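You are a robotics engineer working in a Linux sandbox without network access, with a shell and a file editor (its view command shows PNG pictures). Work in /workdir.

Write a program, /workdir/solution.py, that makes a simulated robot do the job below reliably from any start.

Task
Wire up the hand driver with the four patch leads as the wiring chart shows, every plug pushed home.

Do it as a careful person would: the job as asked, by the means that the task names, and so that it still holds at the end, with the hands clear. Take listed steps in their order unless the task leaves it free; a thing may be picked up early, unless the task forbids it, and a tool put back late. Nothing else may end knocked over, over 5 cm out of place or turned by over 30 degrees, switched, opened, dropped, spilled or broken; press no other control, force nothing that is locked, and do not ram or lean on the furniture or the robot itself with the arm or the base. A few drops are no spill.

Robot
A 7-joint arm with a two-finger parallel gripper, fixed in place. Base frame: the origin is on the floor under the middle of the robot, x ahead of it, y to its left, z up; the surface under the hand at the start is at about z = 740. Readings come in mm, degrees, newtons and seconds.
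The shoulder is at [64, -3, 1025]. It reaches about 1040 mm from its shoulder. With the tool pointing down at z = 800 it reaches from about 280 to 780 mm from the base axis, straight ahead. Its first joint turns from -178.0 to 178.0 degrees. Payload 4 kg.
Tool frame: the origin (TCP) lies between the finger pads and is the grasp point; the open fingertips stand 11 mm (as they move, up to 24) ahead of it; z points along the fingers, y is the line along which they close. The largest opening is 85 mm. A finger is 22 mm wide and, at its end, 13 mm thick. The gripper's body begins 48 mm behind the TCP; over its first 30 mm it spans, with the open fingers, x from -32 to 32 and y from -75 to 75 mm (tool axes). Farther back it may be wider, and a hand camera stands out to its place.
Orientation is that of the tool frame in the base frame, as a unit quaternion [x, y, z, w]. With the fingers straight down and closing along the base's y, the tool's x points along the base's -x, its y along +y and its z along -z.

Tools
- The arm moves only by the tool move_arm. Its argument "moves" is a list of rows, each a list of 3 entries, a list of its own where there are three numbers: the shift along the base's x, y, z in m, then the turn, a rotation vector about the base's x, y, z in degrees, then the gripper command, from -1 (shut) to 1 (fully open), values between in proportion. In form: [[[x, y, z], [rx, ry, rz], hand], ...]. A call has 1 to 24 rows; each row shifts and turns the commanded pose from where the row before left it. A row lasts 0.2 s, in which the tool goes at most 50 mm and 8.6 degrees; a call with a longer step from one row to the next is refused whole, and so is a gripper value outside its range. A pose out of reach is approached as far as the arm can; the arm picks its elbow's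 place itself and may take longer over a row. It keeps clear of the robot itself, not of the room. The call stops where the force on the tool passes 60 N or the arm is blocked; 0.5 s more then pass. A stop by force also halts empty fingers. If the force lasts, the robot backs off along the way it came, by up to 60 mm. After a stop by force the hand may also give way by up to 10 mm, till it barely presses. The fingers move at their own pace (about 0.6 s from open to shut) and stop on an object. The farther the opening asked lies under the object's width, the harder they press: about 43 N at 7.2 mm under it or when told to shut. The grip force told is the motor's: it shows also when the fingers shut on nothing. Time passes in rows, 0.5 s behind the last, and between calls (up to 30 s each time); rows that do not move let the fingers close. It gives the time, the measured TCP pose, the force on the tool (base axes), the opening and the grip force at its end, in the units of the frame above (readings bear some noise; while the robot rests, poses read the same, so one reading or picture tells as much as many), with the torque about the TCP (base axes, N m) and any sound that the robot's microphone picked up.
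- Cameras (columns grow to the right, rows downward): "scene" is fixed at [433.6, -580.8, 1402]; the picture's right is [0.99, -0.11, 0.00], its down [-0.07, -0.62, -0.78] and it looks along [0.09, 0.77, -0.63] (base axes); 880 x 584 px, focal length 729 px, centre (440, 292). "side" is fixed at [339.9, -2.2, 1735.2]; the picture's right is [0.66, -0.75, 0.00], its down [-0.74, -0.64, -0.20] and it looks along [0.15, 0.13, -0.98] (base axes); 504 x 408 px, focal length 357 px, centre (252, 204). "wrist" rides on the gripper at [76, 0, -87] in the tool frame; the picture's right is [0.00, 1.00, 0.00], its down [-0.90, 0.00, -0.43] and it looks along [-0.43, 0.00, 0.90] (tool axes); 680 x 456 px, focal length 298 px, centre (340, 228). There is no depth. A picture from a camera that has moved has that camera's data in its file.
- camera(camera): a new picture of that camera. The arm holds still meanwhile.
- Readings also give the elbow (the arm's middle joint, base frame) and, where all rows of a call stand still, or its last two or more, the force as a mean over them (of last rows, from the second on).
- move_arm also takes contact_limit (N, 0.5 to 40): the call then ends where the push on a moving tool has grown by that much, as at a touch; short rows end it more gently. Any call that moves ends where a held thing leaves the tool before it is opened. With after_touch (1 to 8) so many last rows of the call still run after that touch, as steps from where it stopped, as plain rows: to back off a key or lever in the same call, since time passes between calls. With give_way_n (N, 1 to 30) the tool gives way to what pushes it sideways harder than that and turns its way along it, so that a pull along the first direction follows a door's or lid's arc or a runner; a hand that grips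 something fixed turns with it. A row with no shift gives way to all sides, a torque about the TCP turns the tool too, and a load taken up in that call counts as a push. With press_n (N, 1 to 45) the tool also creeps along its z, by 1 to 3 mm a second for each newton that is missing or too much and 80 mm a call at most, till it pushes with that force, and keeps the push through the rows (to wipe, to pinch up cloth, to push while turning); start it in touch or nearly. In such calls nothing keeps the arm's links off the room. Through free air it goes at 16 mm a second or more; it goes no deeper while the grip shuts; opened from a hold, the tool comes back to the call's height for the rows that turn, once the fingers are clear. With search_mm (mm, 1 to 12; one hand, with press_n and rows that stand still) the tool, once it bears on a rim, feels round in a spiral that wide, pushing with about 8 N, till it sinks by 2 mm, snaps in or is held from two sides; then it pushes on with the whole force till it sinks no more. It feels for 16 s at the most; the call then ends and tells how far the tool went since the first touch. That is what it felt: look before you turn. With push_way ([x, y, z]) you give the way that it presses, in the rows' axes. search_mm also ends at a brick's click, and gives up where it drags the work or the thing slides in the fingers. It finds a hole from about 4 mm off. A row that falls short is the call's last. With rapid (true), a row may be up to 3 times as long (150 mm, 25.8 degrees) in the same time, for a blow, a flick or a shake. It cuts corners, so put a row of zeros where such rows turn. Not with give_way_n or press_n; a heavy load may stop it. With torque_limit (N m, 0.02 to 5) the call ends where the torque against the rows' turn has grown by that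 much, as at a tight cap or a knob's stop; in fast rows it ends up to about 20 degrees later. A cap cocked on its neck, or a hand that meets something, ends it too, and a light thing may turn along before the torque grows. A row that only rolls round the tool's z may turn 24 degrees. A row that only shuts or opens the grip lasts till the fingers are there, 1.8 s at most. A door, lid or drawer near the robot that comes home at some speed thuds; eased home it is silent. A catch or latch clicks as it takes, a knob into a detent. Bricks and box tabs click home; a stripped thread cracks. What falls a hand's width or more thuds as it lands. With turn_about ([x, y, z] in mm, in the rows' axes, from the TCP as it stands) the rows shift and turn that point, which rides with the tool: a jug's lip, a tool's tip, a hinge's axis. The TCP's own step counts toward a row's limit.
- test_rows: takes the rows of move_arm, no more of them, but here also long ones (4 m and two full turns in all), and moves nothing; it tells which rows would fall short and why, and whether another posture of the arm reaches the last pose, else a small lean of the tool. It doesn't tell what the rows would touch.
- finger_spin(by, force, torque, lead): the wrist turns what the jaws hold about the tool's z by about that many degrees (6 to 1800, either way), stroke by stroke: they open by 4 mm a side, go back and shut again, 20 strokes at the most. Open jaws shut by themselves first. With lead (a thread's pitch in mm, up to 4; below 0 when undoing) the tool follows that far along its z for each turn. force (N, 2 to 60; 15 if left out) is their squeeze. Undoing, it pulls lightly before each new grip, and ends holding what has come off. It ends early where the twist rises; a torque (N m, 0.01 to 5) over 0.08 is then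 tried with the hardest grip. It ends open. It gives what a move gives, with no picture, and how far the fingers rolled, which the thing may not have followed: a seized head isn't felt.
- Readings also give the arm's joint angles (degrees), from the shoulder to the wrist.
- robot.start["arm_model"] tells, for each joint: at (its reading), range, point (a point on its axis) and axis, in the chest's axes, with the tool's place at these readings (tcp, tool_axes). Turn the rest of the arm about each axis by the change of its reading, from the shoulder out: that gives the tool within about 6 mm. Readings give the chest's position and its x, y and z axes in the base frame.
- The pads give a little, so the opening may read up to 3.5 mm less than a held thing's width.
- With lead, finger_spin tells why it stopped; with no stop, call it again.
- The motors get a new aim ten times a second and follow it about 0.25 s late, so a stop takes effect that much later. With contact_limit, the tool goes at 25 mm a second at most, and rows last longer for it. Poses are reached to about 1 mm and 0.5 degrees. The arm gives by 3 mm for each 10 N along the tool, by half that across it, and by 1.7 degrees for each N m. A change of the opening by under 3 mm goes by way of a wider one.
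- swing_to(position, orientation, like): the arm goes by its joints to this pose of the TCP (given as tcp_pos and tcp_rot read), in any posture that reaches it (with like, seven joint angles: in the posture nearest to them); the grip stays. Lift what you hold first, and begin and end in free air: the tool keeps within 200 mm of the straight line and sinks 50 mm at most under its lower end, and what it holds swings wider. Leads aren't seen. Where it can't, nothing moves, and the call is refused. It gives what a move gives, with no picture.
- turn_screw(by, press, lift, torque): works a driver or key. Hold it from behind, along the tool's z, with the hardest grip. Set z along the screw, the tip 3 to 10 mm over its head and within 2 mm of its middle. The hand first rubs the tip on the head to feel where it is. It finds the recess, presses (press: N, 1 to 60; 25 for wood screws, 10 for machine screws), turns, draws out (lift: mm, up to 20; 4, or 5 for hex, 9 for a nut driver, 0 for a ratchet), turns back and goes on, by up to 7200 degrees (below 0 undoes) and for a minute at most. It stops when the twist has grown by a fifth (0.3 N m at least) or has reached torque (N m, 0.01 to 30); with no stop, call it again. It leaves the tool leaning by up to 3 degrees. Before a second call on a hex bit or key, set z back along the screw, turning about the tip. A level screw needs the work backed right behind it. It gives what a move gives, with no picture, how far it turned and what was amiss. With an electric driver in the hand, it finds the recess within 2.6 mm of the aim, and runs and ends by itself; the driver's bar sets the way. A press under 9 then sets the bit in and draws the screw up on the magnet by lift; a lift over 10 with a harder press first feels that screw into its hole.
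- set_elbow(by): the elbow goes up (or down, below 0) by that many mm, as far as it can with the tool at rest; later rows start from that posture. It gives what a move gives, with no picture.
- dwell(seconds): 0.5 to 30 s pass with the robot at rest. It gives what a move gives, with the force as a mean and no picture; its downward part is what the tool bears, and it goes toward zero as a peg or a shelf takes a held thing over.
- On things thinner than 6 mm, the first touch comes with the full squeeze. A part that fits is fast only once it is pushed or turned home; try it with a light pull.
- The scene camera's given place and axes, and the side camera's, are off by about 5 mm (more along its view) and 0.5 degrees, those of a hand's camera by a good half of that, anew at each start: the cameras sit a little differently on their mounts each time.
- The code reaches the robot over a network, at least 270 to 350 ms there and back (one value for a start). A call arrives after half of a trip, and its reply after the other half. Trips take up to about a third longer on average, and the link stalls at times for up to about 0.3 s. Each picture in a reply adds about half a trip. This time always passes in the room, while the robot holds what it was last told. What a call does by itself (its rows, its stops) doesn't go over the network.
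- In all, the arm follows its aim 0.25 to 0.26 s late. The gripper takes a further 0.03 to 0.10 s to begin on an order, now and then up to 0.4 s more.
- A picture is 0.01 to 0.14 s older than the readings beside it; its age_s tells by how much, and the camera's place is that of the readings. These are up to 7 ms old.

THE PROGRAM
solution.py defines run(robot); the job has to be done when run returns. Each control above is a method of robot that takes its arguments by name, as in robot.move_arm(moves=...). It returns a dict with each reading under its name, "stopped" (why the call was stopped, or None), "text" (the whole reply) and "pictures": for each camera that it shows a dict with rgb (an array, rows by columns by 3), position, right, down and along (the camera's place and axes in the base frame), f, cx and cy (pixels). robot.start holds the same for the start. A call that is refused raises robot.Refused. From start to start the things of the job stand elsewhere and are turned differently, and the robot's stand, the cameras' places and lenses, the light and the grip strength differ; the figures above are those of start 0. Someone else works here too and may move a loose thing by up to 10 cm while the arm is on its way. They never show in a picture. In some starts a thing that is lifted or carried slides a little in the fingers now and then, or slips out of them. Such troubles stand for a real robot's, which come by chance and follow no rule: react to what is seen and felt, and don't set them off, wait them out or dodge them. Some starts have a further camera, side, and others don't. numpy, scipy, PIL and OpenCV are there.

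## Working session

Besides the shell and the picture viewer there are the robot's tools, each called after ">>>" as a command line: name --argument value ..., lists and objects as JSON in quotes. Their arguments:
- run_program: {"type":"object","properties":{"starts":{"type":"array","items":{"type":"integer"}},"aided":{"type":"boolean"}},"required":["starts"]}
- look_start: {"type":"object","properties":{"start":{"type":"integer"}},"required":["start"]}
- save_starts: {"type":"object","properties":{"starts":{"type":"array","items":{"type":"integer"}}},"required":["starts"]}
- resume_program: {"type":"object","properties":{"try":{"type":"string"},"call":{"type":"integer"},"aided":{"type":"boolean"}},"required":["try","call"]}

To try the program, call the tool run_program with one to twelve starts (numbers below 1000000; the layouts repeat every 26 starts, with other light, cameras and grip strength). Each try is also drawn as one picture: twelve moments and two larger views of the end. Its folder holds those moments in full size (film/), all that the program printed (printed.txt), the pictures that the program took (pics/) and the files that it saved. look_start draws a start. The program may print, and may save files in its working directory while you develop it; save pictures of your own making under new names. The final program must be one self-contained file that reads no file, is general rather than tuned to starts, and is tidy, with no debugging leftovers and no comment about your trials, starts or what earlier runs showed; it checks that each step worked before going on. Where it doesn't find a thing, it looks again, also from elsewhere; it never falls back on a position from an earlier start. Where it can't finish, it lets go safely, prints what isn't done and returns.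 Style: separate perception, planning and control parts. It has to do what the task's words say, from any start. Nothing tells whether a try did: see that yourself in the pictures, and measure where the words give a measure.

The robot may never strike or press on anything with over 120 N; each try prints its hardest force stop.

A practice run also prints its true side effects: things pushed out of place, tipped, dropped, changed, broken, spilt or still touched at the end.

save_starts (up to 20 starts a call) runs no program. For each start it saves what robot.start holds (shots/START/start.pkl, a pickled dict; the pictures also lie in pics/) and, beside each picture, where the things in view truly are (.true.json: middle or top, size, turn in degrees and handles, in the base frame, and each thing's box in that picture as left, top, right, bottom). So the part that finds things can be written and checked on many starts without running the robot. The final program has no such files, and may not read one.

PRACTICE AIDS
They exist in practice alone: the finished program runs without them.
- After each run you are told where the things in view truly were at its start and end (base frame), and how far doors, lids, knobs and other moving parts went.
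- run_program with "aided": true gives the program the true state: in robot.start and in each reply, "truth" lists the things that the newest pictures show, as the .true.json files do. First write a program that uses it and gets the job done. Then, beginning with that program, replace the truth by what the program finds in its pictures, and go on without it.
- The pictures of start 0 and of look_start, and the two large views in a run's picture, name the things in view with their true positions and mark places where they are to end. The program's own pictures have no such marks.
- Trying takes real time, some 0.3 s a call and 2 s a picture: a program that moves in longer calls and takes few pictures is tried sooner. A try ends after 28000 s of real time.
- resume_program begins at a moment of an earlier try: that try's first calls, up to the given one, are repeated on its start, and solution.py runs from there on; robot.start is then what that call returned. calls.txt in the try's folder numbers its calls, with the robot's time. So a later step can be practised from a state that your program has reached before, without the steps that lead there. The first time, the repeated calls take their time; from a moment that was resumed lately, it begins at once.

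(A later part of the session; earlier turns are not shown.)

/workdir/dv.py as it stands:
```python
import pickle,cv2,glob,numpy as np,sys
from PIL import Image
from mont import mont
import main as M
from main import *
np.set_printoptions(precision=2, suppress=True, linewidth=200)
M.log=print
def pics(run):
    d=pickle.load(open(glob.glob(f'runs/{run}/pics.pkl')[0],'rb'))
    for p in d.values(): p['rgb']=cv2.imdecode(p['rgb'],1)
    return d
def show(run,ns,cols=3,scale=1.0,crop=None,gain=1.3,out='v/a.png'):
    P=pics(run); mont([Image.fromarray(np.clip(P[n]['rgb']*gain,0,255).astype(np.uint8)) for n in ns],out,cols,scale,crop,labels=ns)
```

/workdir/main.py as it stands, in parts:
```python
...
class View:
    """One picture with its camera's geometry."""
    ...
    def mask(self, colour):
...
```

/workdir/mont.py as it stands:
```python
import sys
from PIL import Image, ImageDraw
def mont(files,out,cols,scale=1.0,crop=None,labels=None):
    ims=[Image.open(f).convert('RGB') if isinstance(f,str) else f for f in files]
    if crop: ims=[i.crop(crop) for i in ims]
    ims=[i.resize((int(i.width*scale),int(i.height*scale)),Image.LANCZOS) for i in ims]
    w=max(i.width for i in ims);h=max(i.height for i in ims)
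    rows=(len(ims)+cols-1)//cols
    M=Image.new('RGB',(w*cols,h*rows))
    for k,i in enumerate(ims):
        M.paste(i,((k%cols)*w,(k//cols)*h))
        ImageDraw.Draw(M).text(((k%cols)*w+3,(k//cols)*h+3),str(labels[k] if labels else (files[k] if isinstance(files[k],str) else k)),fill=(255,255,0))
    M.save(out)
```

```bash
cd /workdir && sed -n 760,1072p main.py
```

```text
        """Like travel, but the tool has to get there."""
        stopped = self.travel(*poses, step=step, **options)
        if not stopped and not self.is_at(poses[-1]):
            stopped = self.travel(poses[-1], step=min(step, 15.0), **options)
        if stopped or not self.is_at(poses[-1]):
            raise Trouble(stopped or "the arm fell short of its goal")

    def is_at(self, pose):
        shift, rotation = self.offset(self.pose, pose)
        return np.linalg.norm(shift) < 7 and np.linalg.norm(rotation) < 3

    def settle(self, pose, free_axis, tolerance, tries=3):
        """Trim the pose in small steps; an error along free_axis does not matter."""
        for _ in range(tries):
            shift, rotation = self.offset(self.pose, pose)
            shift -= (shift @ free_axis) * free_axis
            if np.linalg.norm(shift) < tolerance and np.linalg.norm(rotation) < 0.8:
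                break
            self.send([self.row(0.35 * shift, 0.3 * rotation)] * 2)

    def aim_gap(self, gap):
        self.grip = gap / 42.5 - 1

    def set_gap(self, gap):
        self.aim_gap(gap)
        self.send([self.row()] * 2)

    def take_posture(self):
        """Bring the joints into a posture with room to turn the hand either way; the tool stays."""
        joints = np.array(self.reading["joint angles"])
        if abs(joints - POSTURE)[[2, 4, 5, 6]].max() < 30:
            return True
        orientation = Rotation.from_matrix(self.pose.axes).as_quat().tolist()
        try:
            self.reading = self.robot.swing_to(position=self.pose.at.tolist(), orientation=orientation, like=POSTURE)
        except self.robot.Refused:
            return False
        return True

    def look(self, camera="wrist"):
        picture = self.robot.camera(camera=camera)["pictures"][camera]
        return View(picture, self.mount if camera == "wrist" else np.zeros(6))


@dataclass
class Job:
    arm: Arm
    plan: Planner = None
    plugged: set = field(default_factory=set)
    setbacks: dict = field(default_factory=dict)
    lying: dict = field(default_factory=dict)
    courses: dict = field(default_factory=dict)

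    @property
    def ahead(self):
        return self.plan.row.axes[:, 0]

    def find_row(self):
        arm = self.arm
        for place in ([420, 130, 1120], [380, 250, 1150], [380, -30, 1150]):
            arm.travel(Pose(np.array(place, float), attitude(0, 0)))
            if arm.take_posture():
                break
        for place, yaw in (([440, 130, 1100], 0), ([400, 130, 1170], 0), ([380, 250, 1120], 25), ([400, -50, 1120], -25)):
            arm.travel(Pose(np.array(place, float), attitude(yaw, 12)))
            row = guess_row(arm.look())
            if row is not None:
                return row
        row = guess_row(arm.look("scene"))
        if row is None:
            raise Trouble("the boxes were not found")
        return row

    def survey(self):
        """Measure the sockets, and with them the hand camera's true place."""
        arm = self.arm
        self.plan = Planner(self.find_row(), {}, arm.robot.start)
        stations = [(-180, 0, 20, 125), (-70, -30, 25, 120), (0, 30, 5, 140), (80, 0, 30, 120),
                    (180, -30, 5, 140), (270, 30, 25, 125), (330, 0, 14, 130)]
        holes = []
        for extra in (0, 20, 40):
            row = self.plan.row
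            for along, yaw, lean, height in stations:
                arm.travel(self.plan.over_row((35 if lean > 10 else 15) + extra, along + extra, height, yaw, lean))
                view = arm.look()
                holes += [(view, hole) for hole in find_holes(view, row)]
            names = name_holes([hole for _, hole in holes], row)
            sightings = [(view.picture, name, view.project(hole[0])) for (view, hole), name in zip(holes, names) if name]
            stations.reverse()
            if len(sightings) < 16:
                continue
            row, sockets, mount, error = adjust_row(sightings, row)
            log("survey", len(holes), len(sightings), row, mount, error, {n: row.local(p) - [0, SOCKETS[n][0], 0] for n, p in sockets.items() if 0})
            if error < 0.3 and all(name in sockets for pair in CHART.values() for name in pair):
                self.plan, arm.mount = Planner(row, sockets, arm.robot.start), mount
                return
        raise Trouble("the sockets were not found")

    def seats(self, colour):
        return [self.plan.seat(name) for name in CHART[colour] if name in self.plugged]

    def clutter(self, view, colour, blur):
        plan, course = self.plan, self.courses[colour]
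        top = plan.table_z + 2 * BODY_HALF[2] + CABLE_RADIUS
        over = cable_points(view, colour, plan.row, course, top)
        around = cable_points(view, colour, plan.row, course, plan.table_z + CABLE_RADIUS)
        plugs = self.seats(colour) + [self.lying[name] for name in CHART[colour] if name in self.lying]
        return Clutter(over, np.vstack([around] + [plug_points(plug, colour) for plug in plugs]), blur)

    def overview(self):
        """Find the lying plugs, from further places if some are missing; gives the leads as seen."""
        arm, plan = self.arm, self.plan
        arm.aim_gap(APPROACH_GAP)
        found, views = {colour: [] for colour in CHART}, []
        stations = ((185, 80, 345), (150, 290, 270), (150, -140, 270), (270, 200, 330), (270, -40, 330), (120, 80, 240))
        for back, along, height in stations:
            arm.travel(plan.over_row(back, along, height))
            if not views:
                arm.take_posture()
            views.append(arm.look())
            missing = 0
            for colour, plugs in found.items():
                wanted = 2 - len(self.seats(colour))
                if len(plugs) < wanted:
                    fresh = find_plugs(views[-1], colour, plan.row, self.seats(colour))
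                    plugs += [new for new in fresh if all(np.linalg.norm(new.at - old.at) > 14 for old in plugs)]
                missing += max(wanted - len(plugs), 0)
            if not missing:
                break
        self.lying = {}
        for colour, plugs in found.items():
            self.lying.update(plan.pair_up(colour, plugs, self.plugged))
            self.courses[colour] = plan.foresee(colour, self.lying, self.plugged)[1]
        log("lying", [(SOCKETS[n][1], p) for n, p in self.lying.items()])
        return {colour: self.clutter(views[0], colour, 2.5) for colour in CHART}

    def look_from_above(self, name):
        """The plug seen again from straight over it, with the picture and the other leads in it."""
        colour, plug = SOCKETS[name][1], self.lying[name]
        self.arm.move(self.plan.top_view(plug))
        view = self.arm.look()
        near = [seen for seen in find_plugs(view, colour, self.plan.row, self.seats(colour))
                if np.linalg.norm(seen.at - plug.at) < 15]
        if not near:
            raise Trouble("the plug is no longer where it was seen")
        return near[0], view, [self.clutter(view, other, 1.0) for other in CHART if other != colour]

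    def measure_lying(self, views, colour, plug):
        """The plug's pose: flat on the table unless the pictures show that it rests on something."""
        flat, flat_agree = fit_plug(views, colour, plug, FLAT, reaches=(4, 3, 2))
        loose, loose_agree = fit_plug(views, colour, flat, LOOSE, reaches=(4, 3, 2, 2))
        change = flat.inverse() @ loose
        log("flat", flat, flat_agree, "loose", change, loose_agree)
        if max(flat_agree, loose_agree) < 0.6:
            raise Trouble("the plug is no longer where it was seen")
        propped = change.at[2] > 1.2 and (loose_agree > flat_agree + 0.05 or abs(change.angles[1:]).max() > 3.5)
        return loose if propped else flat

    def reach_down(self, tool):
        self.arm.settle(Pose(tool.at + (self.arm.pose.at - tool.at) * UP, tool.axes), UP, 1.5, tries=2)
        self.arm.travel(tool.shifted(5 * UP), step=5, contact_limit=4)
        if not self.arm.reading["stopped"]:
            self.arm.travel(tool, step=2, contact_limit=4)
        if self.arm.pose.at[2] > tool.at[2] + 3.5:
            raise Trouble("the fingers met something on the way down")

    def pick(self, name, plug, view, clutter, lean):
        """Grip the plug; gives its pose in the tool frame."""
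        arm, plan = self.arm, self.plan
        beside = any(item.under_fingers(plug, BODY_GRIP, plan.table_z) > 0.3 for item in clutter)
        clearance = 5.0 if beside else 2.0
        tool = plan.grip(plug, lean, clearance)
        arm.move(plan.within_reach(tool.shifted(115 * UP)), tool.shifted(42 * UP), step=25)
        plug = self.measure_lying([view, arm.look()], SOCKETS[name][1], plug)
        self.reach_down(plan.grip(plug, lean, clearance))
        arm.set_gap(0)
        if not arm.holds_plug:
            raise Trouble(f"the fingers closed to {arm.gap} mm, not on the plug alone")
        held = arm.pose.inverse() @ plug
        pitch = (Pose(np.zeros(3), TOOL_DOWN) @ held).angles[1]
        log("held", held.at, pitch, "clearance", clearance)
        return Pose(held.at * [1, 0, 1], TOOL_DOWN @ turn(0, pitch))

    def carry(self, *poses, step=20.0, **options):
        self.arm.move(*poses, step=step, **options)
        if not self.arm.holds_plug:
            raise Trouble("the plug has slipped in the fingers")

    def check_hold(self, colour, held):
        """The plug's pose in the tool frame, corrected if the picture shows that it has slid."""
        view = self.arm.look()
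        expected = self.arm.pose @ held
        clear = lambda points: (abs(points[:, 1]) < 6) | ((points[:, 0] < -12) & (points[:, 2] < -4))
        seen, agree = fit_plug([view], colour, expected, (3, 0.7, 3, 0.1, 5, 0.1), keep=clear)
        log("in hand", held.at, (Pose(np.zeros(3), TOOL_DOWN) @ held).angles[1], expected.inverse() @ seen, agree)
        return held

    def push_home(self, home, search):
        """Press the plug in, feeling for the hole, and try it with a light pull."""
        arm, ahead = self.arm, self.ahead
        arm.send([arm.row()] * 8, press_n=22, search_mm=search, push_way=ahead.tolist())
        snapped = "snap" in str(arm.reading.get("heard", ""))
        short = (home.at - arm.pose.at) @ ahead
        log("pressed", arm.pose.at - home.at, snapped, arm.reading.get("the tool went since the first touch"), arm.reading["stopped"][:70] if arm.reading["stopped"] else "")
        if short > (6 if snapped else 2.5) or not arm.holds_plug:
            return False
        pushed = arm.pose.at
        arm.send([arm.row(-1.0 * ahead)] * 3 + [arm.row()] * 3)
        pull, give = arm.force @ ahead, (pushed - arm.pose.at) @ ahead
        arm.send([arm.row(2.0 * ahead)] * 3 + [arm.row()] * 2)
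        log("pull", pull, give, "then", arm.force, arm.pose.at - pushed)
        return give < 1.0 and (snapped or pull > 2)

    def insert(self, name, held):
        arm, plan, ahead = self.arm, self.plan, self.ahead
        colour, seat = SOCKETS[name][1], plan.seat(name)
        ready = (seat @ held.inverse()).shifted(-READY_BACK * ahead + 3 * UP)
        lifted = arm.pose.shifted((ready.at[2] + CARRY_RISE - arm.pose.at[2]) * UP - 6 * ahead)
        room = -plan.row.local((arm.pose @ held).at)[0]
        self.carry(lifted, lifted.shifted(-max(70 - room, 0) * ahead), ready.shifted(CARRY_RISE * UP), ready)
        for search in (3, 4, 5):
            held = self.check_hold(colour, held)
            home = seat @ held.inverse()
            near = home.shifted(-(PIN_LENGTH[colour] + 3) * ahead)
            self.carry(near.shifted(-6 * ahead), step=15)
            self.carry(near, step=2)
            arm.settle(near, ahead, 0.5)
            log("near", arm.pose.at - near.at)
            if self.push_home(home, search):
                self.let_go()
                self.plugged.add(name)
                return
            self.draw_out(near)
            self.carry(ready)
        raise Trouble("the plug did not go in")

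    def draw_out(self, near):
        here = self.arm.pose
        self.carry(here.shifted(((near.at - here.at) @ self.ahead - 3) * self.ahead), step=3)

    def let_go(self):
        """Open the fingers and rise clear of the leads and the boxes."""
        arm = self.arm
        arm.set_gap(APPROACH_GAP)
        here = arm.pose
        rise = max(self.plan.table_z + SAFE_HEIGHT - here.at[2], 0)
        first = here.shifted(min(rise, 30) * UP - 4 * self.ahead)
        arm.travel(first, self.plan.within_reach(here.shifted(rise * UP - 25 * self.ahead)), step=15)

    def set_down(self, tool):
        """Lower what is held until it, or the fingers, touch the table."""
        self.arm.travel(tool.shifted(10 * UP), step=8, contact_limit=5)
        self.arm.travel(tool.shifted(-1 * UP), step=2, contact_limit=3)

    def shift_plug(self, name, plug, clutter):
        """Bring a plug that cannot be fetched as it lies to a clear place."""
        arm, colour = self.arm, SOCKETS[name][1]
        partners = self.seats(colour) + [self.lying[n] for n in CHART[colour] if n != name and n in self.lying]
        tool, goal, lift = self.plan.shift_for(plug, name, clutter, partners[0] if partners else None)
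        log("shift", plug, tool.at, goal.at, lift)
        arm.move(self.plan.within_reach(tool.shifted(125 * UP)), tool.shifted(42 * UP), step=25)
        self.reach_down(tool)
        arm.set_gap(0)
        arm.move(arm.pose.shifted(lift * UP), goal.shifted(lift * UP), step=12)
        if lift > 10:
            self.set_down(goal)
        self.let_go()

    def serve(self, name, seen):
        colour = SOCKETS[name][1]
        plug, view, clutter = self.look_from_above(name)
        lean = self.plan.lean_for(plug, name)
        hindrance = sum(item.hindrance(plug, colour, self.plan.table_z) for item in clutter)
        log("serve", name, plug, "lean", lean, "hindrance", hindrance)
        if lean is None or hindrance > 5.5:
            self.shift_plug(name, plug, [seen[other] for other in CHART if other != colour] + clutter)
            self.setbacks[name] = self.setbacks.get(name, 0) + 0.2
        else:
            self.insert(name, self.pick(name, plug, view, clutter, lean))

    def recover(self):
        """Lay down a plug that is still in the hand, then let go and rise."""
        arm, plan = self.arm, self.plan
        if arm.grip == -1 and arm.gap > 2 and arm.pose.at[2] > plan.table_z + 36:
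            here = arm.pose
            back = here.shifted(-max(110 + plan.row.local(here.at)[0], 0) * self.ahead)
            arm.travel(back, step=5)
            self.set_down(back.shifted((plan.table_z + FINGER_REACH + 3 - back.at[2]) * UP))
        self.let_go()

    def wire(self):
        wanted = {name for pair in CHART.values() for name in pair}
        for _ in range(40):
            if self.plugged == wanted:
                break
            seen = self.overview()
            name = self.plan.next_socket(self.lying, self.plugged, seen, self.setbacks)
            if name is None:
                break
            try:
                self.serve(name, seen)
            except Trouble as trouble:
                print(f"{name}: {trouble}")
                self.setbacks[name] = self.setbacks.get(name, 0) + 1
                self.recover()
        self.overview()
        return sorted(wanted - self.plugged)


def run(robot):
    job = Job(Arm(robot))
    job.survey()
    print("Not plugged in:", job.wire())
```

```bash
cd /workdir && cat main.py dbg.py > solution.py && python -c "import solution"
```

```text
(no output)
```

>>> run_program --starts '[21,3]'

```text
start 21: the program ran to its end; ended at 1055 s after 516 calls; force stops 0; side effects: none; picture: runs/007_start21/film.png
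truly, at the start (base frame, mm): red patch lead middle [358.0, 362.0, 743.0]; red plug middle [470.0, 417.0, 748.0], turned -88.0 degrees; red plug middle [474.0, 317.0, 748.0], turned -88.0 degrees; yellow patch lead middle [402.0, 239.0, 744.0]; yellow plug middle [532.0, 275.0, 748.0], turned -96.0 degrees; yellow plug middle [521.0, 175.0, 748.0], turned -96.0 degrees; black patch lead middle [378.0, 179.0, 743.0]; black plug middle [499.0, 219.0, 748.0], turned -95.0 degrees; black plug middle [490.0, 119.0, 748.0], turned -95.0 degrees; blue patch lead middle [426.0, -164.0, 743.0]; blue plug middle [506.0, -67.0, 748.0], turned -63.0 degrees; blue plug middle [552.0, -156.0, 748.0], turned -63.0 degrees
truly, at the end (base frame, mm): red patch lead middle [504.0, 333.0, 762.0]; red plug middle [610.0, 435.0, 777.0], turned -90.0 degrees; red plug middle [610.0, 235.0, 776.0], turned -90.0 degrees; yellow patch lead middle [405.0, 232.0, 744.0]; yellow plug middle [503.0, 328.0, 748.0], turned -74.0 degrees; yellow plug middle [544.0, 204.0, 748.0], turned -79.0 degrees; black patch lead middle [475.0, 124.0, 745.0]; black plug middle [589.0, 83.0, 748.0], turned -132.0 degrees; black plug middle [470.0, -23.0, 748.0], turned 179.0 degrees; blue patch lead middle [458.0, -42.0, 749.0]; blue plug middle [611.0, 65.0, 776.0], turned -89.0 degrees; blue plug middle [475.0, -177.0, 748.0], turned -97.0 degrees
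and driver STOP': np.float64(5.1), 'computer ROBOT': np.float64(8.2)}
[461] serve hand driver STOP <[546.5 169.8 747.7] [ 2.6  0.  -0. ]> lean 12 hindrance 10.85
[461] shift <[546.5 169.8 747.7] [ 2.6  0.  -0. ]> [544.02 169.64 766.49] [531.96 199.76 766.49] 2.00
[470] lying ((yellow, <[496.1 308.2 747.7] [14.2  0.   0. ]>), (yellow, <[532.4 198.8 747.7] [ 4. -0. -0.]>), (blue, <[ 504.8 -184.3  747.7] [-20.  -0.   0.]>))
[470] plan (8.28, stop box OUT) {'stop box OUT': np.float64(4.3), 'hand driver STOP': np.float64(4.6), 'computer ROBOT': np.float64(8.1)}
[472] serve stop box OUT <[491.9 309.7 747.7] [15.1  0.  -0. ]> lean 12 hindrance 10.00
[472] shift <[491.9 309.7 747.7] [15.1  0.  -0. ]> [489.5  309.01 766.49] [487.04 339.67 766.49] 2.00
[481] lying ((yellow, <[491.3 338.5 747.7] [18.2 -0.   0. ]>), (yellow, <[532.5 201.7 747.7] [14.6 -0.  -0. ]>), (blue, <[ 505.2 -184.5  747.7] [-20.4  -0.    0. ]>))
[481] plan (8.36, computer ROBOT) {'stop box OUT': np.float64(4.6), 'hand driver STOP': np.float64(4.8), 'computer ROBOT': np.float64(8.2)}
[483] serve computer ROBOT <[ 505.3 -184.6  747.7] [-20.2   0.    0. ]> lean 12 hindrance 9.23
[483] shift <[ 505.3 -184.6  747.7] [-20.2   0.    0. ]> [ 450.9  -164.49  764.49] [ 401.26 -139.49  764.49] 2.00
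[492] lying ((yellow, <[491.6 338.9 747.7] [17.1  0.   0. ]>), (yellow, <[532.3 202.4 747.7] [14.3 -0.  -0. ]>), (blue, <[ 458.2 -146.7  747.7] [-8.8  0.   0. ]>))
[492] plan (9.92, stop box OUT) {'stop box OUT': np.float64(4.6), 'hand driver STOP': np.float64(4.9), 'computer ROBOT': np.float64(9.7)}
[494] serve stop box OUT <[492.6 341.  747.7] [18.2  0.   0. ]> lean 12 hindrance 10.47
[494] shift <[492.6 341.  747.7] [18.2  0.   0. ]> [490.27 340.25 766.49] [487.03 326.03 766.49] 2.00
[504] lying ((yellow, <[490.5 322.8 747.7] [ 8.2 -0.   0. ]>), (yellow, <[532.6 202.8 747.7] [ 9.3 -0.  -0. ]>), (blue, <[ 458.1 -146.9  747.7] [-8.9  0.   0. ]>))
[504] plan (9.85, computer ROBOT) {'stop box OUT': np.float64(4.8), 'hand driver STOP': np.float64(4.7), 'computer ROBOT': np.float64(9.7)}
[506] serve computer ROBOT <[ 458.2 -147.3  747.7] [-8.8  0.   0. ]> lean 12 hindrance 7.69
[506] shift <[ 458.2 -147.3  747.7] [-8.8  0.   0. ]> [ 400.86 -138.37  764.49] [ 416.24 -177.23  764.49] 2.00
[516] lying ((yellow, <[491.1 322.3 747.7] [16.9 -0.   0. ]>), (yellow, <[532.2 198.9 747.7] [ 8. -0. -0.]>), (blue, <[ 472.9 -176.8  747.7] [-7.2  0.   0. ]>))
Not plugged in: ['computer ROBOT', 'hand driver STOP', 'stop box OUT']

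start 3: the program ran to its end; ended at 749 s after 353 calls; force stops 0; side effects: none; picture: runs/007_start3/film.png
truly, at the start (base frame, mm): red patch lead middle [268.0, 210.0, 744.0]; red plug middle [349.0, 307.0, 748.0], turned -64.0 degrees; red plug middle [392.0, 209.0, 748.0], turned -64.0 degrees; yellow patch lead middle [382.0, 220.0, 744.0]; yellow plug middle [507.0, 261.0, 748.0], turned -96.0 degrees; yellow plug middle [506.0, 161.0, 748.0], turned -95.0 degrees; black patch lead middle [359.0, 194.0, 743.0]; black plug middle [485.0, 207.0, 748.0], turned -110.0 degrees; black plug middle [454.0, 111.0, 748.0], turned -107.0 degrees; blue patch lead middle [354.0, -116.0, 743.0]; blue plug middle [458.0, -45.0, 748.0], turned -79.0 degrees; blue plug middle [477.0, -144.0, 748.0], turned -79.0 degrees; wiring chart middle [784.0, 150.0, 913.0], turned -90.0 degrees
truly, at the end (base frame, mm): red patch lead middle [454.0, 334.0, 759.0]; red plug middle [560.0, 435.0, 777.0], turned -90.0 degrees; red plug middle [559.0, 235.0, 777.0], turned -90.0 degrees; yellow patch lead middle [452.0, 261.0, 757.0]; yellow plug middle [570.0, 338.0, 776.0], turned -90.0 degrees; yellow plug middle [570.0, 178.0, 776.0], turned -90.0 degrees; black patch lead middle [453.0, 30.0, 756.0]; black plug middle [561.0, 122.0, 776.0], turned -90.0 degrees; black plug middle [562.0, -67.0, 776.0], turned -91.0 degrees; blue patch lead middle [456.0, -39.0, 758.0]; blue plug middle [561.0, 65.0, 777.0], turned -90.0 degrees; blue plug middle [561.0, -142.0, 777.0], turned -90.0 degrees
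0.1]
[275] lying ((red, <[475.7 427.6 747.6] [39.6 -0.  -0. ]>), (yellow, <[405.1 114.9 747.6] [-40.3   0.   -0. ]>))
[275] plan (11.19, hand driver STOP) {'power supply 24 V': np.float64(1.8), 'hand driver STOP': np.float64(10.9)}
[277] serve hand driver STOP <[403.9 114.2 747.6] [-40.4   0.   -0. ]> lean 12 hindrance 9.99
[277] shift <[403.9 114.2 747.6] [-40.4   0.   -0. ]> [371.96 141.47 764.39] [352.11 129.3  764.39] 2.00
[287] lying ((red, <[476.  427.6 747.6] [40.5 -0.  -0. ]>), (yellow, <[386.5 109.2 747.6] [-37.3   0.   -0. ]>))
[287] plan (11.43, power supply 24 V) {'power supply 24 V': np.float64(1.8), 'hand driver STOP': np.float64(11.1)}
[289] serve power supply 24 V <[475.7 428.1 747.6] [41.4  0.  -0. ]> lean 12 hindrance 0.00
[291] flat <[475.5 427.9 747.6] [41.5  0.   0. ]> 0.88 loose <[ 0.4 -0.  -1.2] [-0.   0.5  0.4]> 1.00
[294] held [-2.64  1.51 21.32] 11.92 clearance 2.00
[296] in hand [-2.64  0.   21.32] 11.92 <[ 1.3 -0.4 -1.8] [ 0.  -0.9 -0. ]> 0.98
[300] near [-0.43 -0.23 -0.25]
[301] pressed [1.07 0.18 1.55] True (7.30, 0.60, 0.90) stopped in row 8: it sank and bears again, or is held from two sides; 
[303] pull 2.72 0.00 then [-5.03 -1.22  1.58] [0.1 0.  0.1]
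[307] lying ((yellow, <[386.2 109.4 747.6] [-36.4   0.   -0. ]>))
[307] plan (11.17, hand driver STOP) {'hand driver STOP': np.float64(11.2)}
[309] serve hand driver STOP <[383.8 109.4 747.6] [-34.7   0.   -0. ]> lean 12 hindrance 9.99
[309] shift <[383.8 109.4 747.6] [-34.7   0.   -0. ]> [349.29 133.27 764.39] [337.1  124.42 764.39] 2.00
[321] lying ((yellow, <[355.9  97.1 747.6] [-57.6   0.   -0. ]>))
[321] plan (3.56, hand driver STOP) {'hand driver STOP': np.float64(3.6)}
[323] serve hand driver STOP <[355.5  94.7 747.6] [-59.2   0.   -0. ]> lean 8 hindrance 0.07
[325] flat <[355.3  95.9 747.6] [-57.5   0.   -0. ]> 0.44 loose <[ 1.6 -0.1 -1.8] [-0.7  5.9 -4.4]> 0.64
[329] held [-1.61 -0.59 20.86] 8.16 clearance 2.00
[331] in hand [-1.61 -0.   20.86] 8.16 <[ 2.7  0.4 -1.9] [0.  0.1 0. ]> 0.67
[335] near [ 0.09 -0.11 -0.01]
[336] pressed [-3.31  0.22  1.69] False (9.60, 0.40, 1.00) stopped in row 8: it sank and bears again, or is held from two sides; 
[339] in hand [-1.61 -0.   20.86] 8.16 <[ 3.3  0.7 -2.7] [ 0.  -2.7  0. ]> 0.85
[342] near [0.99 0.09 0.09]
[343] pressed [0.29 0.32 1.19] True (18.90, 0.00, 1.50) stopped in row 8: it sank and bears again, or is held from two sides; 
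[345] pull 3.29 0.00 then [-6.08 -0.76  2.93] [0.  0.  0.1]
[349] lying ()
Not plugged in: []
```

View /workdir/runs/007_start21/film.png

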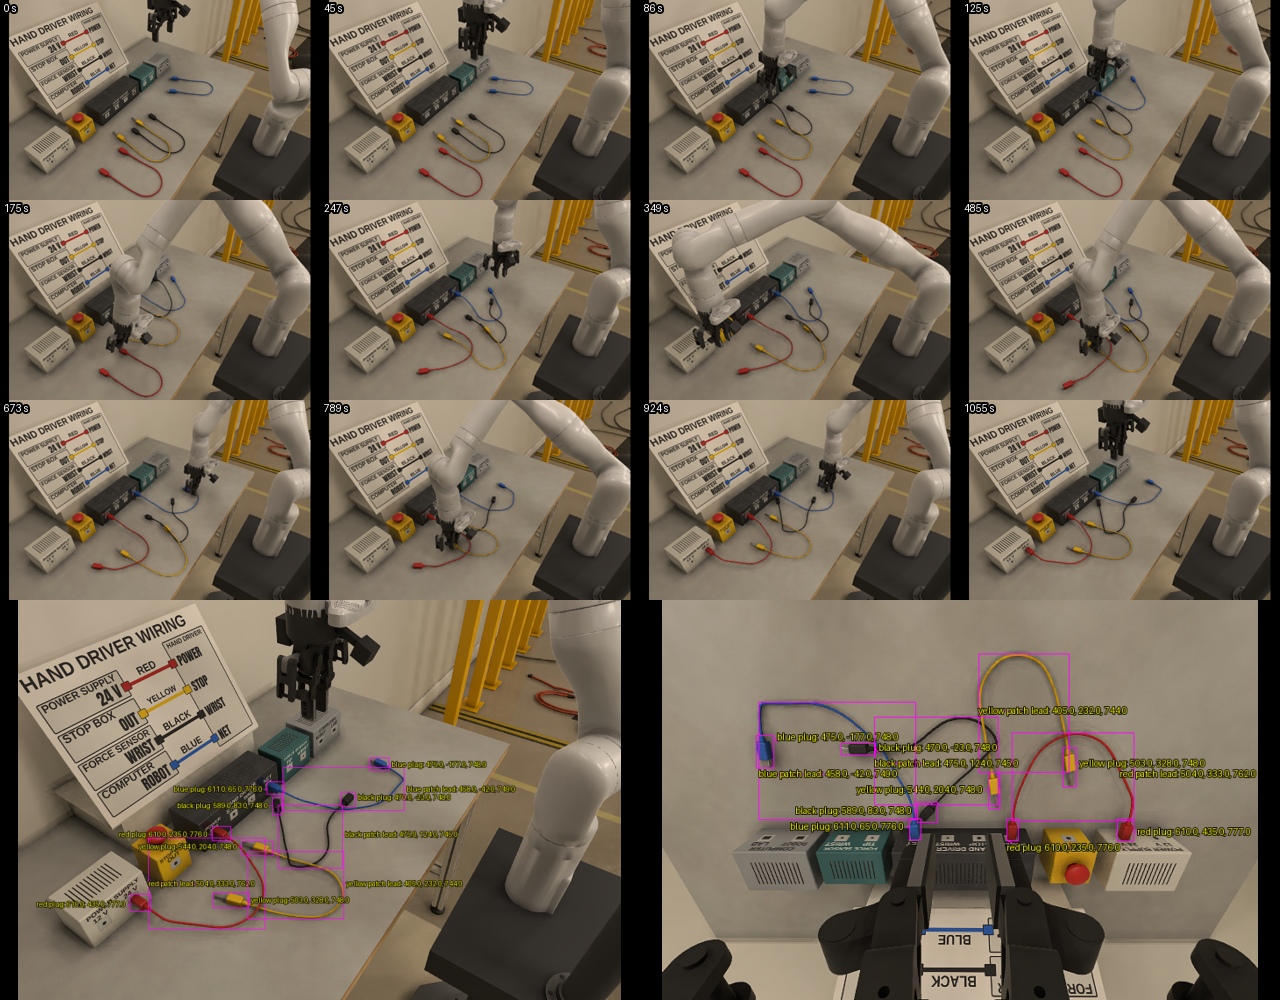

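```bash
cd /workdir && head -c 7000 runs/007_start21/printed.txt
```

```text
[18] survey 47 32 <[624.4  64.  775.2] [-0.  0.  0.]> [-0.59 -3.42  2.81 -0.17  0.03  0.16] 0.07 {}
[22] lying ((red, <[470.  416.  747.7] [2.7 0.  0. ]>), (red, <[474.2 316.3 747.7] [ 3.1  0.  -0. ]>), (yellow, <[519.  273.8 747.7] [-5.7 -0.   0. ]>), (yellow, <[510.1 176.7 747.7] [-7.4  0.  -0. ]>), (black, <[496.7 218.  747.7] [-5.5 -0.  -0. ]>), (black, <[487.7 118.5 747.7] [-4. -0.  0.]>), (blue, <[504.7 -68.3 747.7] [27.  0.  0.]>), (blue, <[ 549.8 -157.4  747.7] [26.9  0.   0. ]>))
[22] plan (1.48, hand driver WRIST) {'power supply 24 V': np.float64(0.0), 'hand driver POWER': np.float64(0.1), 'stop box OUT': np.float64(0.0), 'hand driver STOP': np.float64(0.6), 'hand driver WRIST': np.float64(0.5), 'force sensor WRIST': np.float64(0.0), 'hand driver NET': np.float64(5.4), 'computer ROBOT': np.float64(3.2)}
[24] serve hand driver WRIST <[496.3 218.  747.7] [-5.1 -0.   0. ]> lean 12 hindrance 0.04
[26] flat <[496.2 217.9 747.7] [-4.9  0.  -0. ]> 0.84 loose <[ 0.2 -0.  -0.9] [-0.1  0.5 -0.2]> 0.96
[30] held [-3.13 -0.42 21.14] 12.07 clearance 2.00
[32] in hand [-3.13 -0.   21.14] 12.07 <[ 2.5 -1.3 -2.8] [-0.  -1.1  0. ]> 0.98
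[37] near [ 0.88 -0.87  0.4 ]
[38] pressed [0.58 1.14 1.6 ] True (9.50, 0.10, 1.00) stopped in row 8: it sank and bears again, or is held from two sides; 
[40] pull 4.87 0.10 then [-5.52  0.4   1.76] [ 0.  -0.1  0.1]
[44] lying ((red, <[469.8 416.2 747.7] [2.5 0.  0. ]>), (red, <[474.2 316.4 747.7] [ 2.8  0.  -0. ]>), (yellow, <[518.9 273.8 747.7] [-5.8  0.   0. ]>), (yellow, <[509.6 176.  747.7] [ 5.9 -0.  -0. ]>), (black, <[523.9  82.8 747.7] [ 0.8 -0.   0. ]>), (blue, <[504.7 -67.8 747.7] [26.9  0.   0. ]>), (blue, <[ 549.6 -157.   747.7] [27.1  0.   0. ]>))
[44] plan (8.53, hand driver NET) {'power supply 24 V': np.float64(0.0), 'hand driver POWER': np.float64(0.1), 'stop box OUT': np.float64(0.0), 'hand driver STOP': np.float64(3.0), 'force sensor WRIST': np.float64(0.0), 'hand driver NET': np.float64(4.7), 'computer ROBOT': np.float64(4.3)}
[46] serve hand driver NET <[504.7 -69.  747.7] [26.9  0.  -0. ]> lean 12 hindrance 5.23
[48] flat <[504.6 -68.8 747.7] [26.8  0.   0. ]> 0.86 loose <[-0.2  0.   0.6] [0.3 4.8 0.6]> 0.88
[52] held [-4.43 -0.09 24.14] 11.86 clearance 5.00
[54] in hand [-4.43 -0.   24.14] 11.86 <[ 2.  -1.5 -3.5] [ 0.  -3.3 -0. ]> 1.00
[57] near [ 0.43 -0.15  0.09]
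[58] pressed [1.43 0.76 2.19] True (8.00, 0.00, 2.30) stopped in row 8: it sank and bears again, or is held from two sides; 
[60] pull 3.72 0.10 then [-6.76 -0.04  2.48] [0.1 0.  0.2]
[64] lying ((red, <[470.  415.7 747.7] [2.5 0.  0. ]>), (red, <[474.2 316.1 747.7] [ 2.7  0.  -0. ]>), (yellow, <[519.1 274.3 747.7] [-4.3 -0.   0. ]>), (yellow, <[515.1 176.  747.7] [ 0.  0. -0.]>), (black, <[524.2  82.5 747.7] [ 0.4 -0.   0. ]>), (blue, <[ 552.2 -149.2  747.7] [-33.6  -0.    0. ]>))
[64] plan (3.60, force sensor WRIST) {'power supply 24 V': np.float64(0.0), 'hand driver POWER': np.float64(0.2), 'stop box OUT': np.float64(0.0), 'hand driver STOP': np.float64(2.3), 'force sensor WRIST': np.float64(2.7), 'computer ROBOT': np.float64(5.2)}
[66] serve force sensor WRIST <[524.2  82.6 747.7] [ 0.5 -0.   0. ]> lean 12 hindrance 3.67
[68] flat <[524.1  82.6 747.7] [0.5 0.  0. ]> 0.90 loose <[ 0.3  0.1 -1.1] [0.1 0.  0.6]> 0.96
[71] held [-3.38 -0.37 24.03] 11.93 clearance 5.00
[73] in hand [-3.38 -0.   24.03] 11.93 <[ 1.8 -1.2 -2.2] [ 0.   0.4 -0. ]> 1.00
[77] near [ 0.87 -0.29 -0.13]
[78] pressed [1.07 0.82 1.77] True (9.60, 0.10, 1.20) stopped in row 8: it sank and bears again, or is held from two sides; 
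[80] pull 3.75 0.10 then [-5.33  1.2   1.62] [0.1 0.  0.1]
[84] lying ((red, <[470.1 416.1 747.7] [2.5 0.  0. ]>), (red, <[474.4 316.2 747.7] [ 2.8  0.  -0. ]>), (yellow, <[519.5 268.7 747.7] [17.1 -0.  -0. ]>), (yellow, <[509.5 128.7 747.7] [37.  0.  0.]>), (blue, <[ 552.5 -149.1  747.7] [-34.3  -0.    0. ]>))
[84] plan (9.85, hand driver POWER) {'power supply 24 V': np.float64(0.0), 'hand driver POWER': np.float64(0.0), 'stop box OUT': np.float64(0.1), 'hand driver STOP': np.float64(5.0), 'computer ROBOT': np.float64(4.2)}
[86] serve hand driver POWER <[473.8 316.4 747.7] [ 2.6 -0.   0. ]> lean 12 hindrance 0.00
[88] flat <[473.7 316.3 747.7] [ 2.5  0.  -0. ]> 0.85 loose <[ 0.4 -0.  -1.5] [-0.1 -0.5  0. ]> 0.96
[92] held [-3.75  0.56 20.57] 12.17 clearance 2.00
[94] in hand [-3.75  0.   20.57] 12.17 <[ 3.  -1.1 -2.8] [ 0.  -1.7 -0. ]> 0.91
[97] near [ 0.55 -0.09 -0.28]
[98] pressed [0.85 0.92 1.82] True (7.50, 0.40, 1.50) stopped in row 8: it sank and bears again, or is held from two sides; 
[100] pull 4.12 0.10 then [-6.18 -1.23  4.  ] [0.  0.  0.2]
[104] lying ((red, <[474.4 413.7 747.7] [44.3  0.  -0. ]>), (yellow, <[519.  268.7 747.7] [17.  0. -0.]>), (yellow, <[509.2 128.1 747.7] [37.9  0.   0. ]>), (blue, <[ 552.1 -149.2  747.7] [-35.   0.   0.]>))
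[104] plan (10.27, hand driver STOP) {'power supply 24 V': np.float64(0.4), 'stop box OUT': np.float64(0.2), 'hand driver STOP': np.float64(5.9), 'computer ROBOT': np.float64(3.9)}
[106] serve hand driver STOP <[507.4 125.8 747.7] [38.8 -0.  -0. ]> lean 12 hindrance 13.55
[106] shift <[507.4 125.8 747.7] [38.8 -0.  -0. ]> [462.19  89.43 764.49] [341.44 170.9  764.49] 2.00
[116] lying ((red, <[474.3 413.5 747.7] [44.7 -0.  -0. ]>), (yellow, <[502.9 254.7 747.7] [ 1.7 -0.   0. ]>), (yellow, <[399.5 147.6 747.7] [-18.3  -0.   -0. ]>), (blue, <[516.4 -67.  747.7] [-34.2  -0.    0. ]>))
[116] plan (17.87, computer ROBOT) {'power supply 24 V': np.float64(0.4), 'stop box OUT': np.float64(2.0), 'hand driver STOP': np.float64(10.5), 'computer ROBOT': np.float64(5.4)}
[118] serve computer ROBOT <[516.2 -66.9 747.7] [-35.5  -0.   -0. ]> lean 12 hindrance 12.32
[118] shift <[516.2 -66.9 747.7] [-35.5  -0.   -0. ]> [482.01 -42.49 764.49] [ 432.27 -126.84  764.49] 2.00
computer ROBOT: the fingers met something on the way down
[125] lying ((red, <[474.6 414.  747.7] [44.8 -0.  -0. ]>), (yellow, <[503.4 255.3 747.7] [0.2 0.  0. ]>), (yellow, <[400.5 147.3 747.7] [-17.9   0.   -0. ]>), (blue, <[516.2 -66.6 747.7] [-34.7  -0.    0. ]>))
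[125] plan (18.37, hand driver STOP) {'power supply 24 V': np.float64(0.4), 'stop box OUT': np.float64(2.0), 'hand driver STOP': np.float64(10.5), 'computer ROBOT': np.float64(7.2)}
[127] serve hand driver STOP <[398.7 146.4 747.7] [-20.4   0.   -0. ]> lean 12 hindrance 10.68
[127] shift <[398.7 146.4 747.7] [-20.4   0.   -0. ]> [359.27 161.   764.49] [372.45 191.41 764.49] 2.00
[137] lying ((red, <[474.6 413.8 747.7] [44.8 -0.  -0. ]>), (yellow, <[503.4 254.6 747.7] [ 2.4 -0.   0. ]>), (yellow, <[417.5 187.1 747.7] [ 5.3 -0.  -0. ]>), (blue, <[516.6 -67.  747.7] [-34.3  -0.    0. ]>))
[137] plan (10.50, hand driver STOP) {'power supply 24 V': np.float64(0.4), 'stop box OUT': np.float64(2.0), 'hand driver STOP': np.float64(2.3), 'computer ROBOT': np.float64(7.4)}
[139] serve hand driver STOP <[414.8 184.9 747.7] [0.8 0.  0. ]> lean 12 hindrance 10.32
[139] shift <[414.8 184.9 747.7] [0.8 0.  0. ]> 
```

```bash
cd /workdir && python -c "
from dv import *
P=pics('007_start21'); print(sorted(P)[:60])
show('007_start21',[22,44,64,84,104,106,116,118,125],cols=3,scale=0.85,crop=(40,0,640,330))
" && grep -n "" runs/007_start21/trace.txt | sed -n 104,126p | cut -c1-220
```

```text
[4, 6, 8, 10, 12, 14, 16, 18, 20, 22, 24, 26, 32, 44, 46, 48, 54, 64, 66, 68, 73, 84, 86, 88, 94, 104, 106, 116, 118, 125, 127, 137, 139, 148, 150, 159, 161, 171, 173, 182, 184, 193, 195, 205, 207, 217, 219, 223, 225, 232, 234, 243, 245, 256, 258, 267, 269, 279, 281, 291]
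104:104 camera wrist
105:105 move_arm 7  [566.4, 129.9, 878.2] F [-0.5, 0.4, 0.2] 24.5 [-7, 44, -38, 84, -152, -62, -36]  
106:106 camera wrist
107:107 move_arm 9  [463.8, 87.6, 805.1] F [-0.8, 0.1, -0.5] 24.5 [-17, 43, -44, 110, -138, -44, -12]  
108:108 move_arm 2  [463.1, 88.6, 805.9] F [1.1, 0.6, 0.7] 24.5 [-17, 43, -44, 110, -138, -44, -13]  
109:109 move_arm 8 {'contact_limit': 4} [462.3, 90.4, 769.3] F [0.0, -0.2, -0.3] 24.5 [-14, 46, -40, 112, -134, -40, -17]  
110:110 move_arm 3 {'contact_limit': 4} [462.8, 88.6, 764.6] F [-1.1, -0.2, 0.2] 24.5 [-14, 46, -39, 112, -133, -38, -17]  
111:111 move_arm 2  [462.8, 88.6, 765.0] F [0.24, -0.1, 0.62] 3.2 [-14, 46, -39, 112, -133, -38, -17]  
112:112 move_arm 14  [342.3, 171.0, 767.6] F [0.6, 0.1, -0.2] 3.2 [13, 36, -24, 128, -141, -23, -70] pop, pop 
113:113 move_arm 2  [342.3, 170.9, 767.4] F [-0.11, 0.02, -0.19] 25.1 [13, 36, -24, 128, -141, -23, -70]  
114:114 move_arm 10  [315.7, 171.0, 889.6] F [0.3, -0.4, -0.3] 25.1 [-2, 19, -44, 124, -161, -44, -55]  
115:115 move_arm 6  [440.4, 143.2, 1085.7] F [0.5, 0.1, -0.3] 25.1 [-12, 18, -46, 83, -167, -84, -33]  
116:116 camera wrist
117:117 move_arm 9  [574.4, -65.8, 876.7] F [0.8, 0.9, 0.0] 25.1 [-27, 42, -34, 85, -154, -61, -13]  
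118:118 camera wrist
119:119 move_arm 9  [483.0, -42.1, 805.6] F [0.2, -1.0, 0.6] 25.1 [-23, 38, -25, 109, -156, -39, -52]  
120:120 move_arm 8 {'contact_limit': 4} [481.0, -43.5, 772.3] F [-0.3, -1.2, 1.6] 25.1 [-21, 41, -22, 110, -153, -34, -54]  
121:121 move_arm 4 {'contact_limit': 4} [481.6, -43.4, 771.5] F [1.1, -0.6, 2.4] 25.1 [-21, 42, -22, 110, -153, -34, -54]  stopped in row 3: the force on the tool changed by as much as was asked; the commanded pose now l
122:122 move_arm 2  [480.1, -42.8, 771.8] F [0.59, -0.19, 1.33] 25.1 [-21, 41, -22, 110, -153, -33, -54]  
123:123 move_arm 10  [457.7, -42.9, 888.3] F [-0.3, -0.3, 0.2] 25.1 [-29, 27, -31, 108, -162, -49, -47]  
124:124 move_arm 7  [436.1, 144.0, 1085.7] F [-0.4, -0.1, 0.1] 25.1 [-13, 18, -48, 84, -166, -84, -34]  
125:125 camera wrist
126:126 move_arm 6  [458.6, 146.0, 876.9] F [-0.5, 0.3, -0.7] 25.1 [-7, 34, -40, 104, -154, -52, -45]  
```

View /workdir/v/a.png

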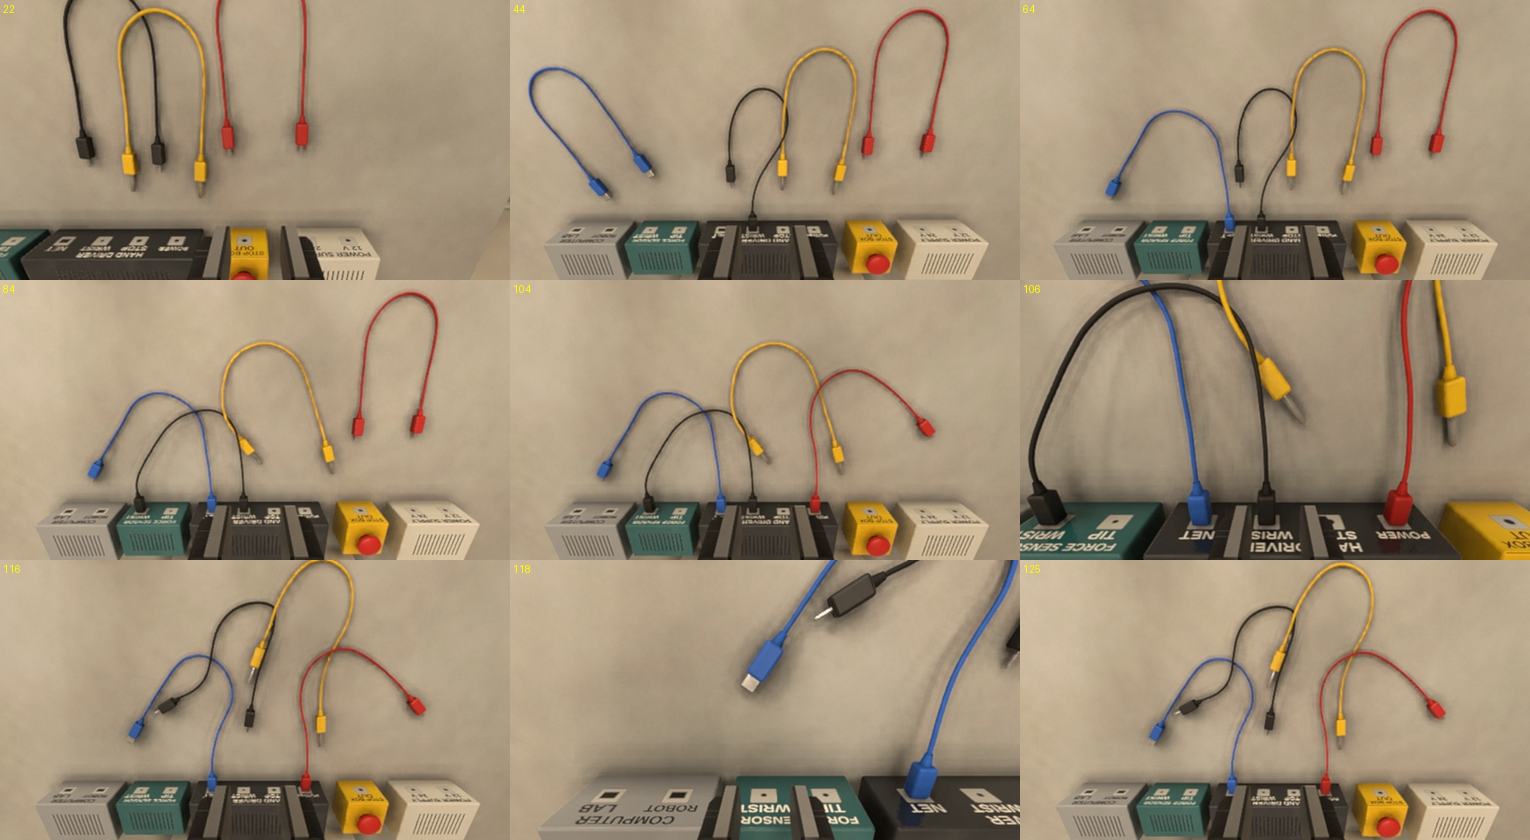

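```bash
cd /workdir && cat > t6.py <<'E'
from dv import *
P=pics(sys.argv[1]); ims=[]
ns=list(map(int,sys.argv[2:]))
for n in ns:
    v=View(P[n]); im=v.rgb.copy()
    ims.append(Image.fromarray(im.copy()))
    im[v.mask('black')]=(0,255,0)
    ims.append(Image.fromarray(im))
mont(ims,'v/a.png',2,1.3,(40,0,640,280),labels=[n for n in ns for _ in (0,1)])
E
python t6.py 007_start21 46 106 118 116
```

```text
(no output)
```

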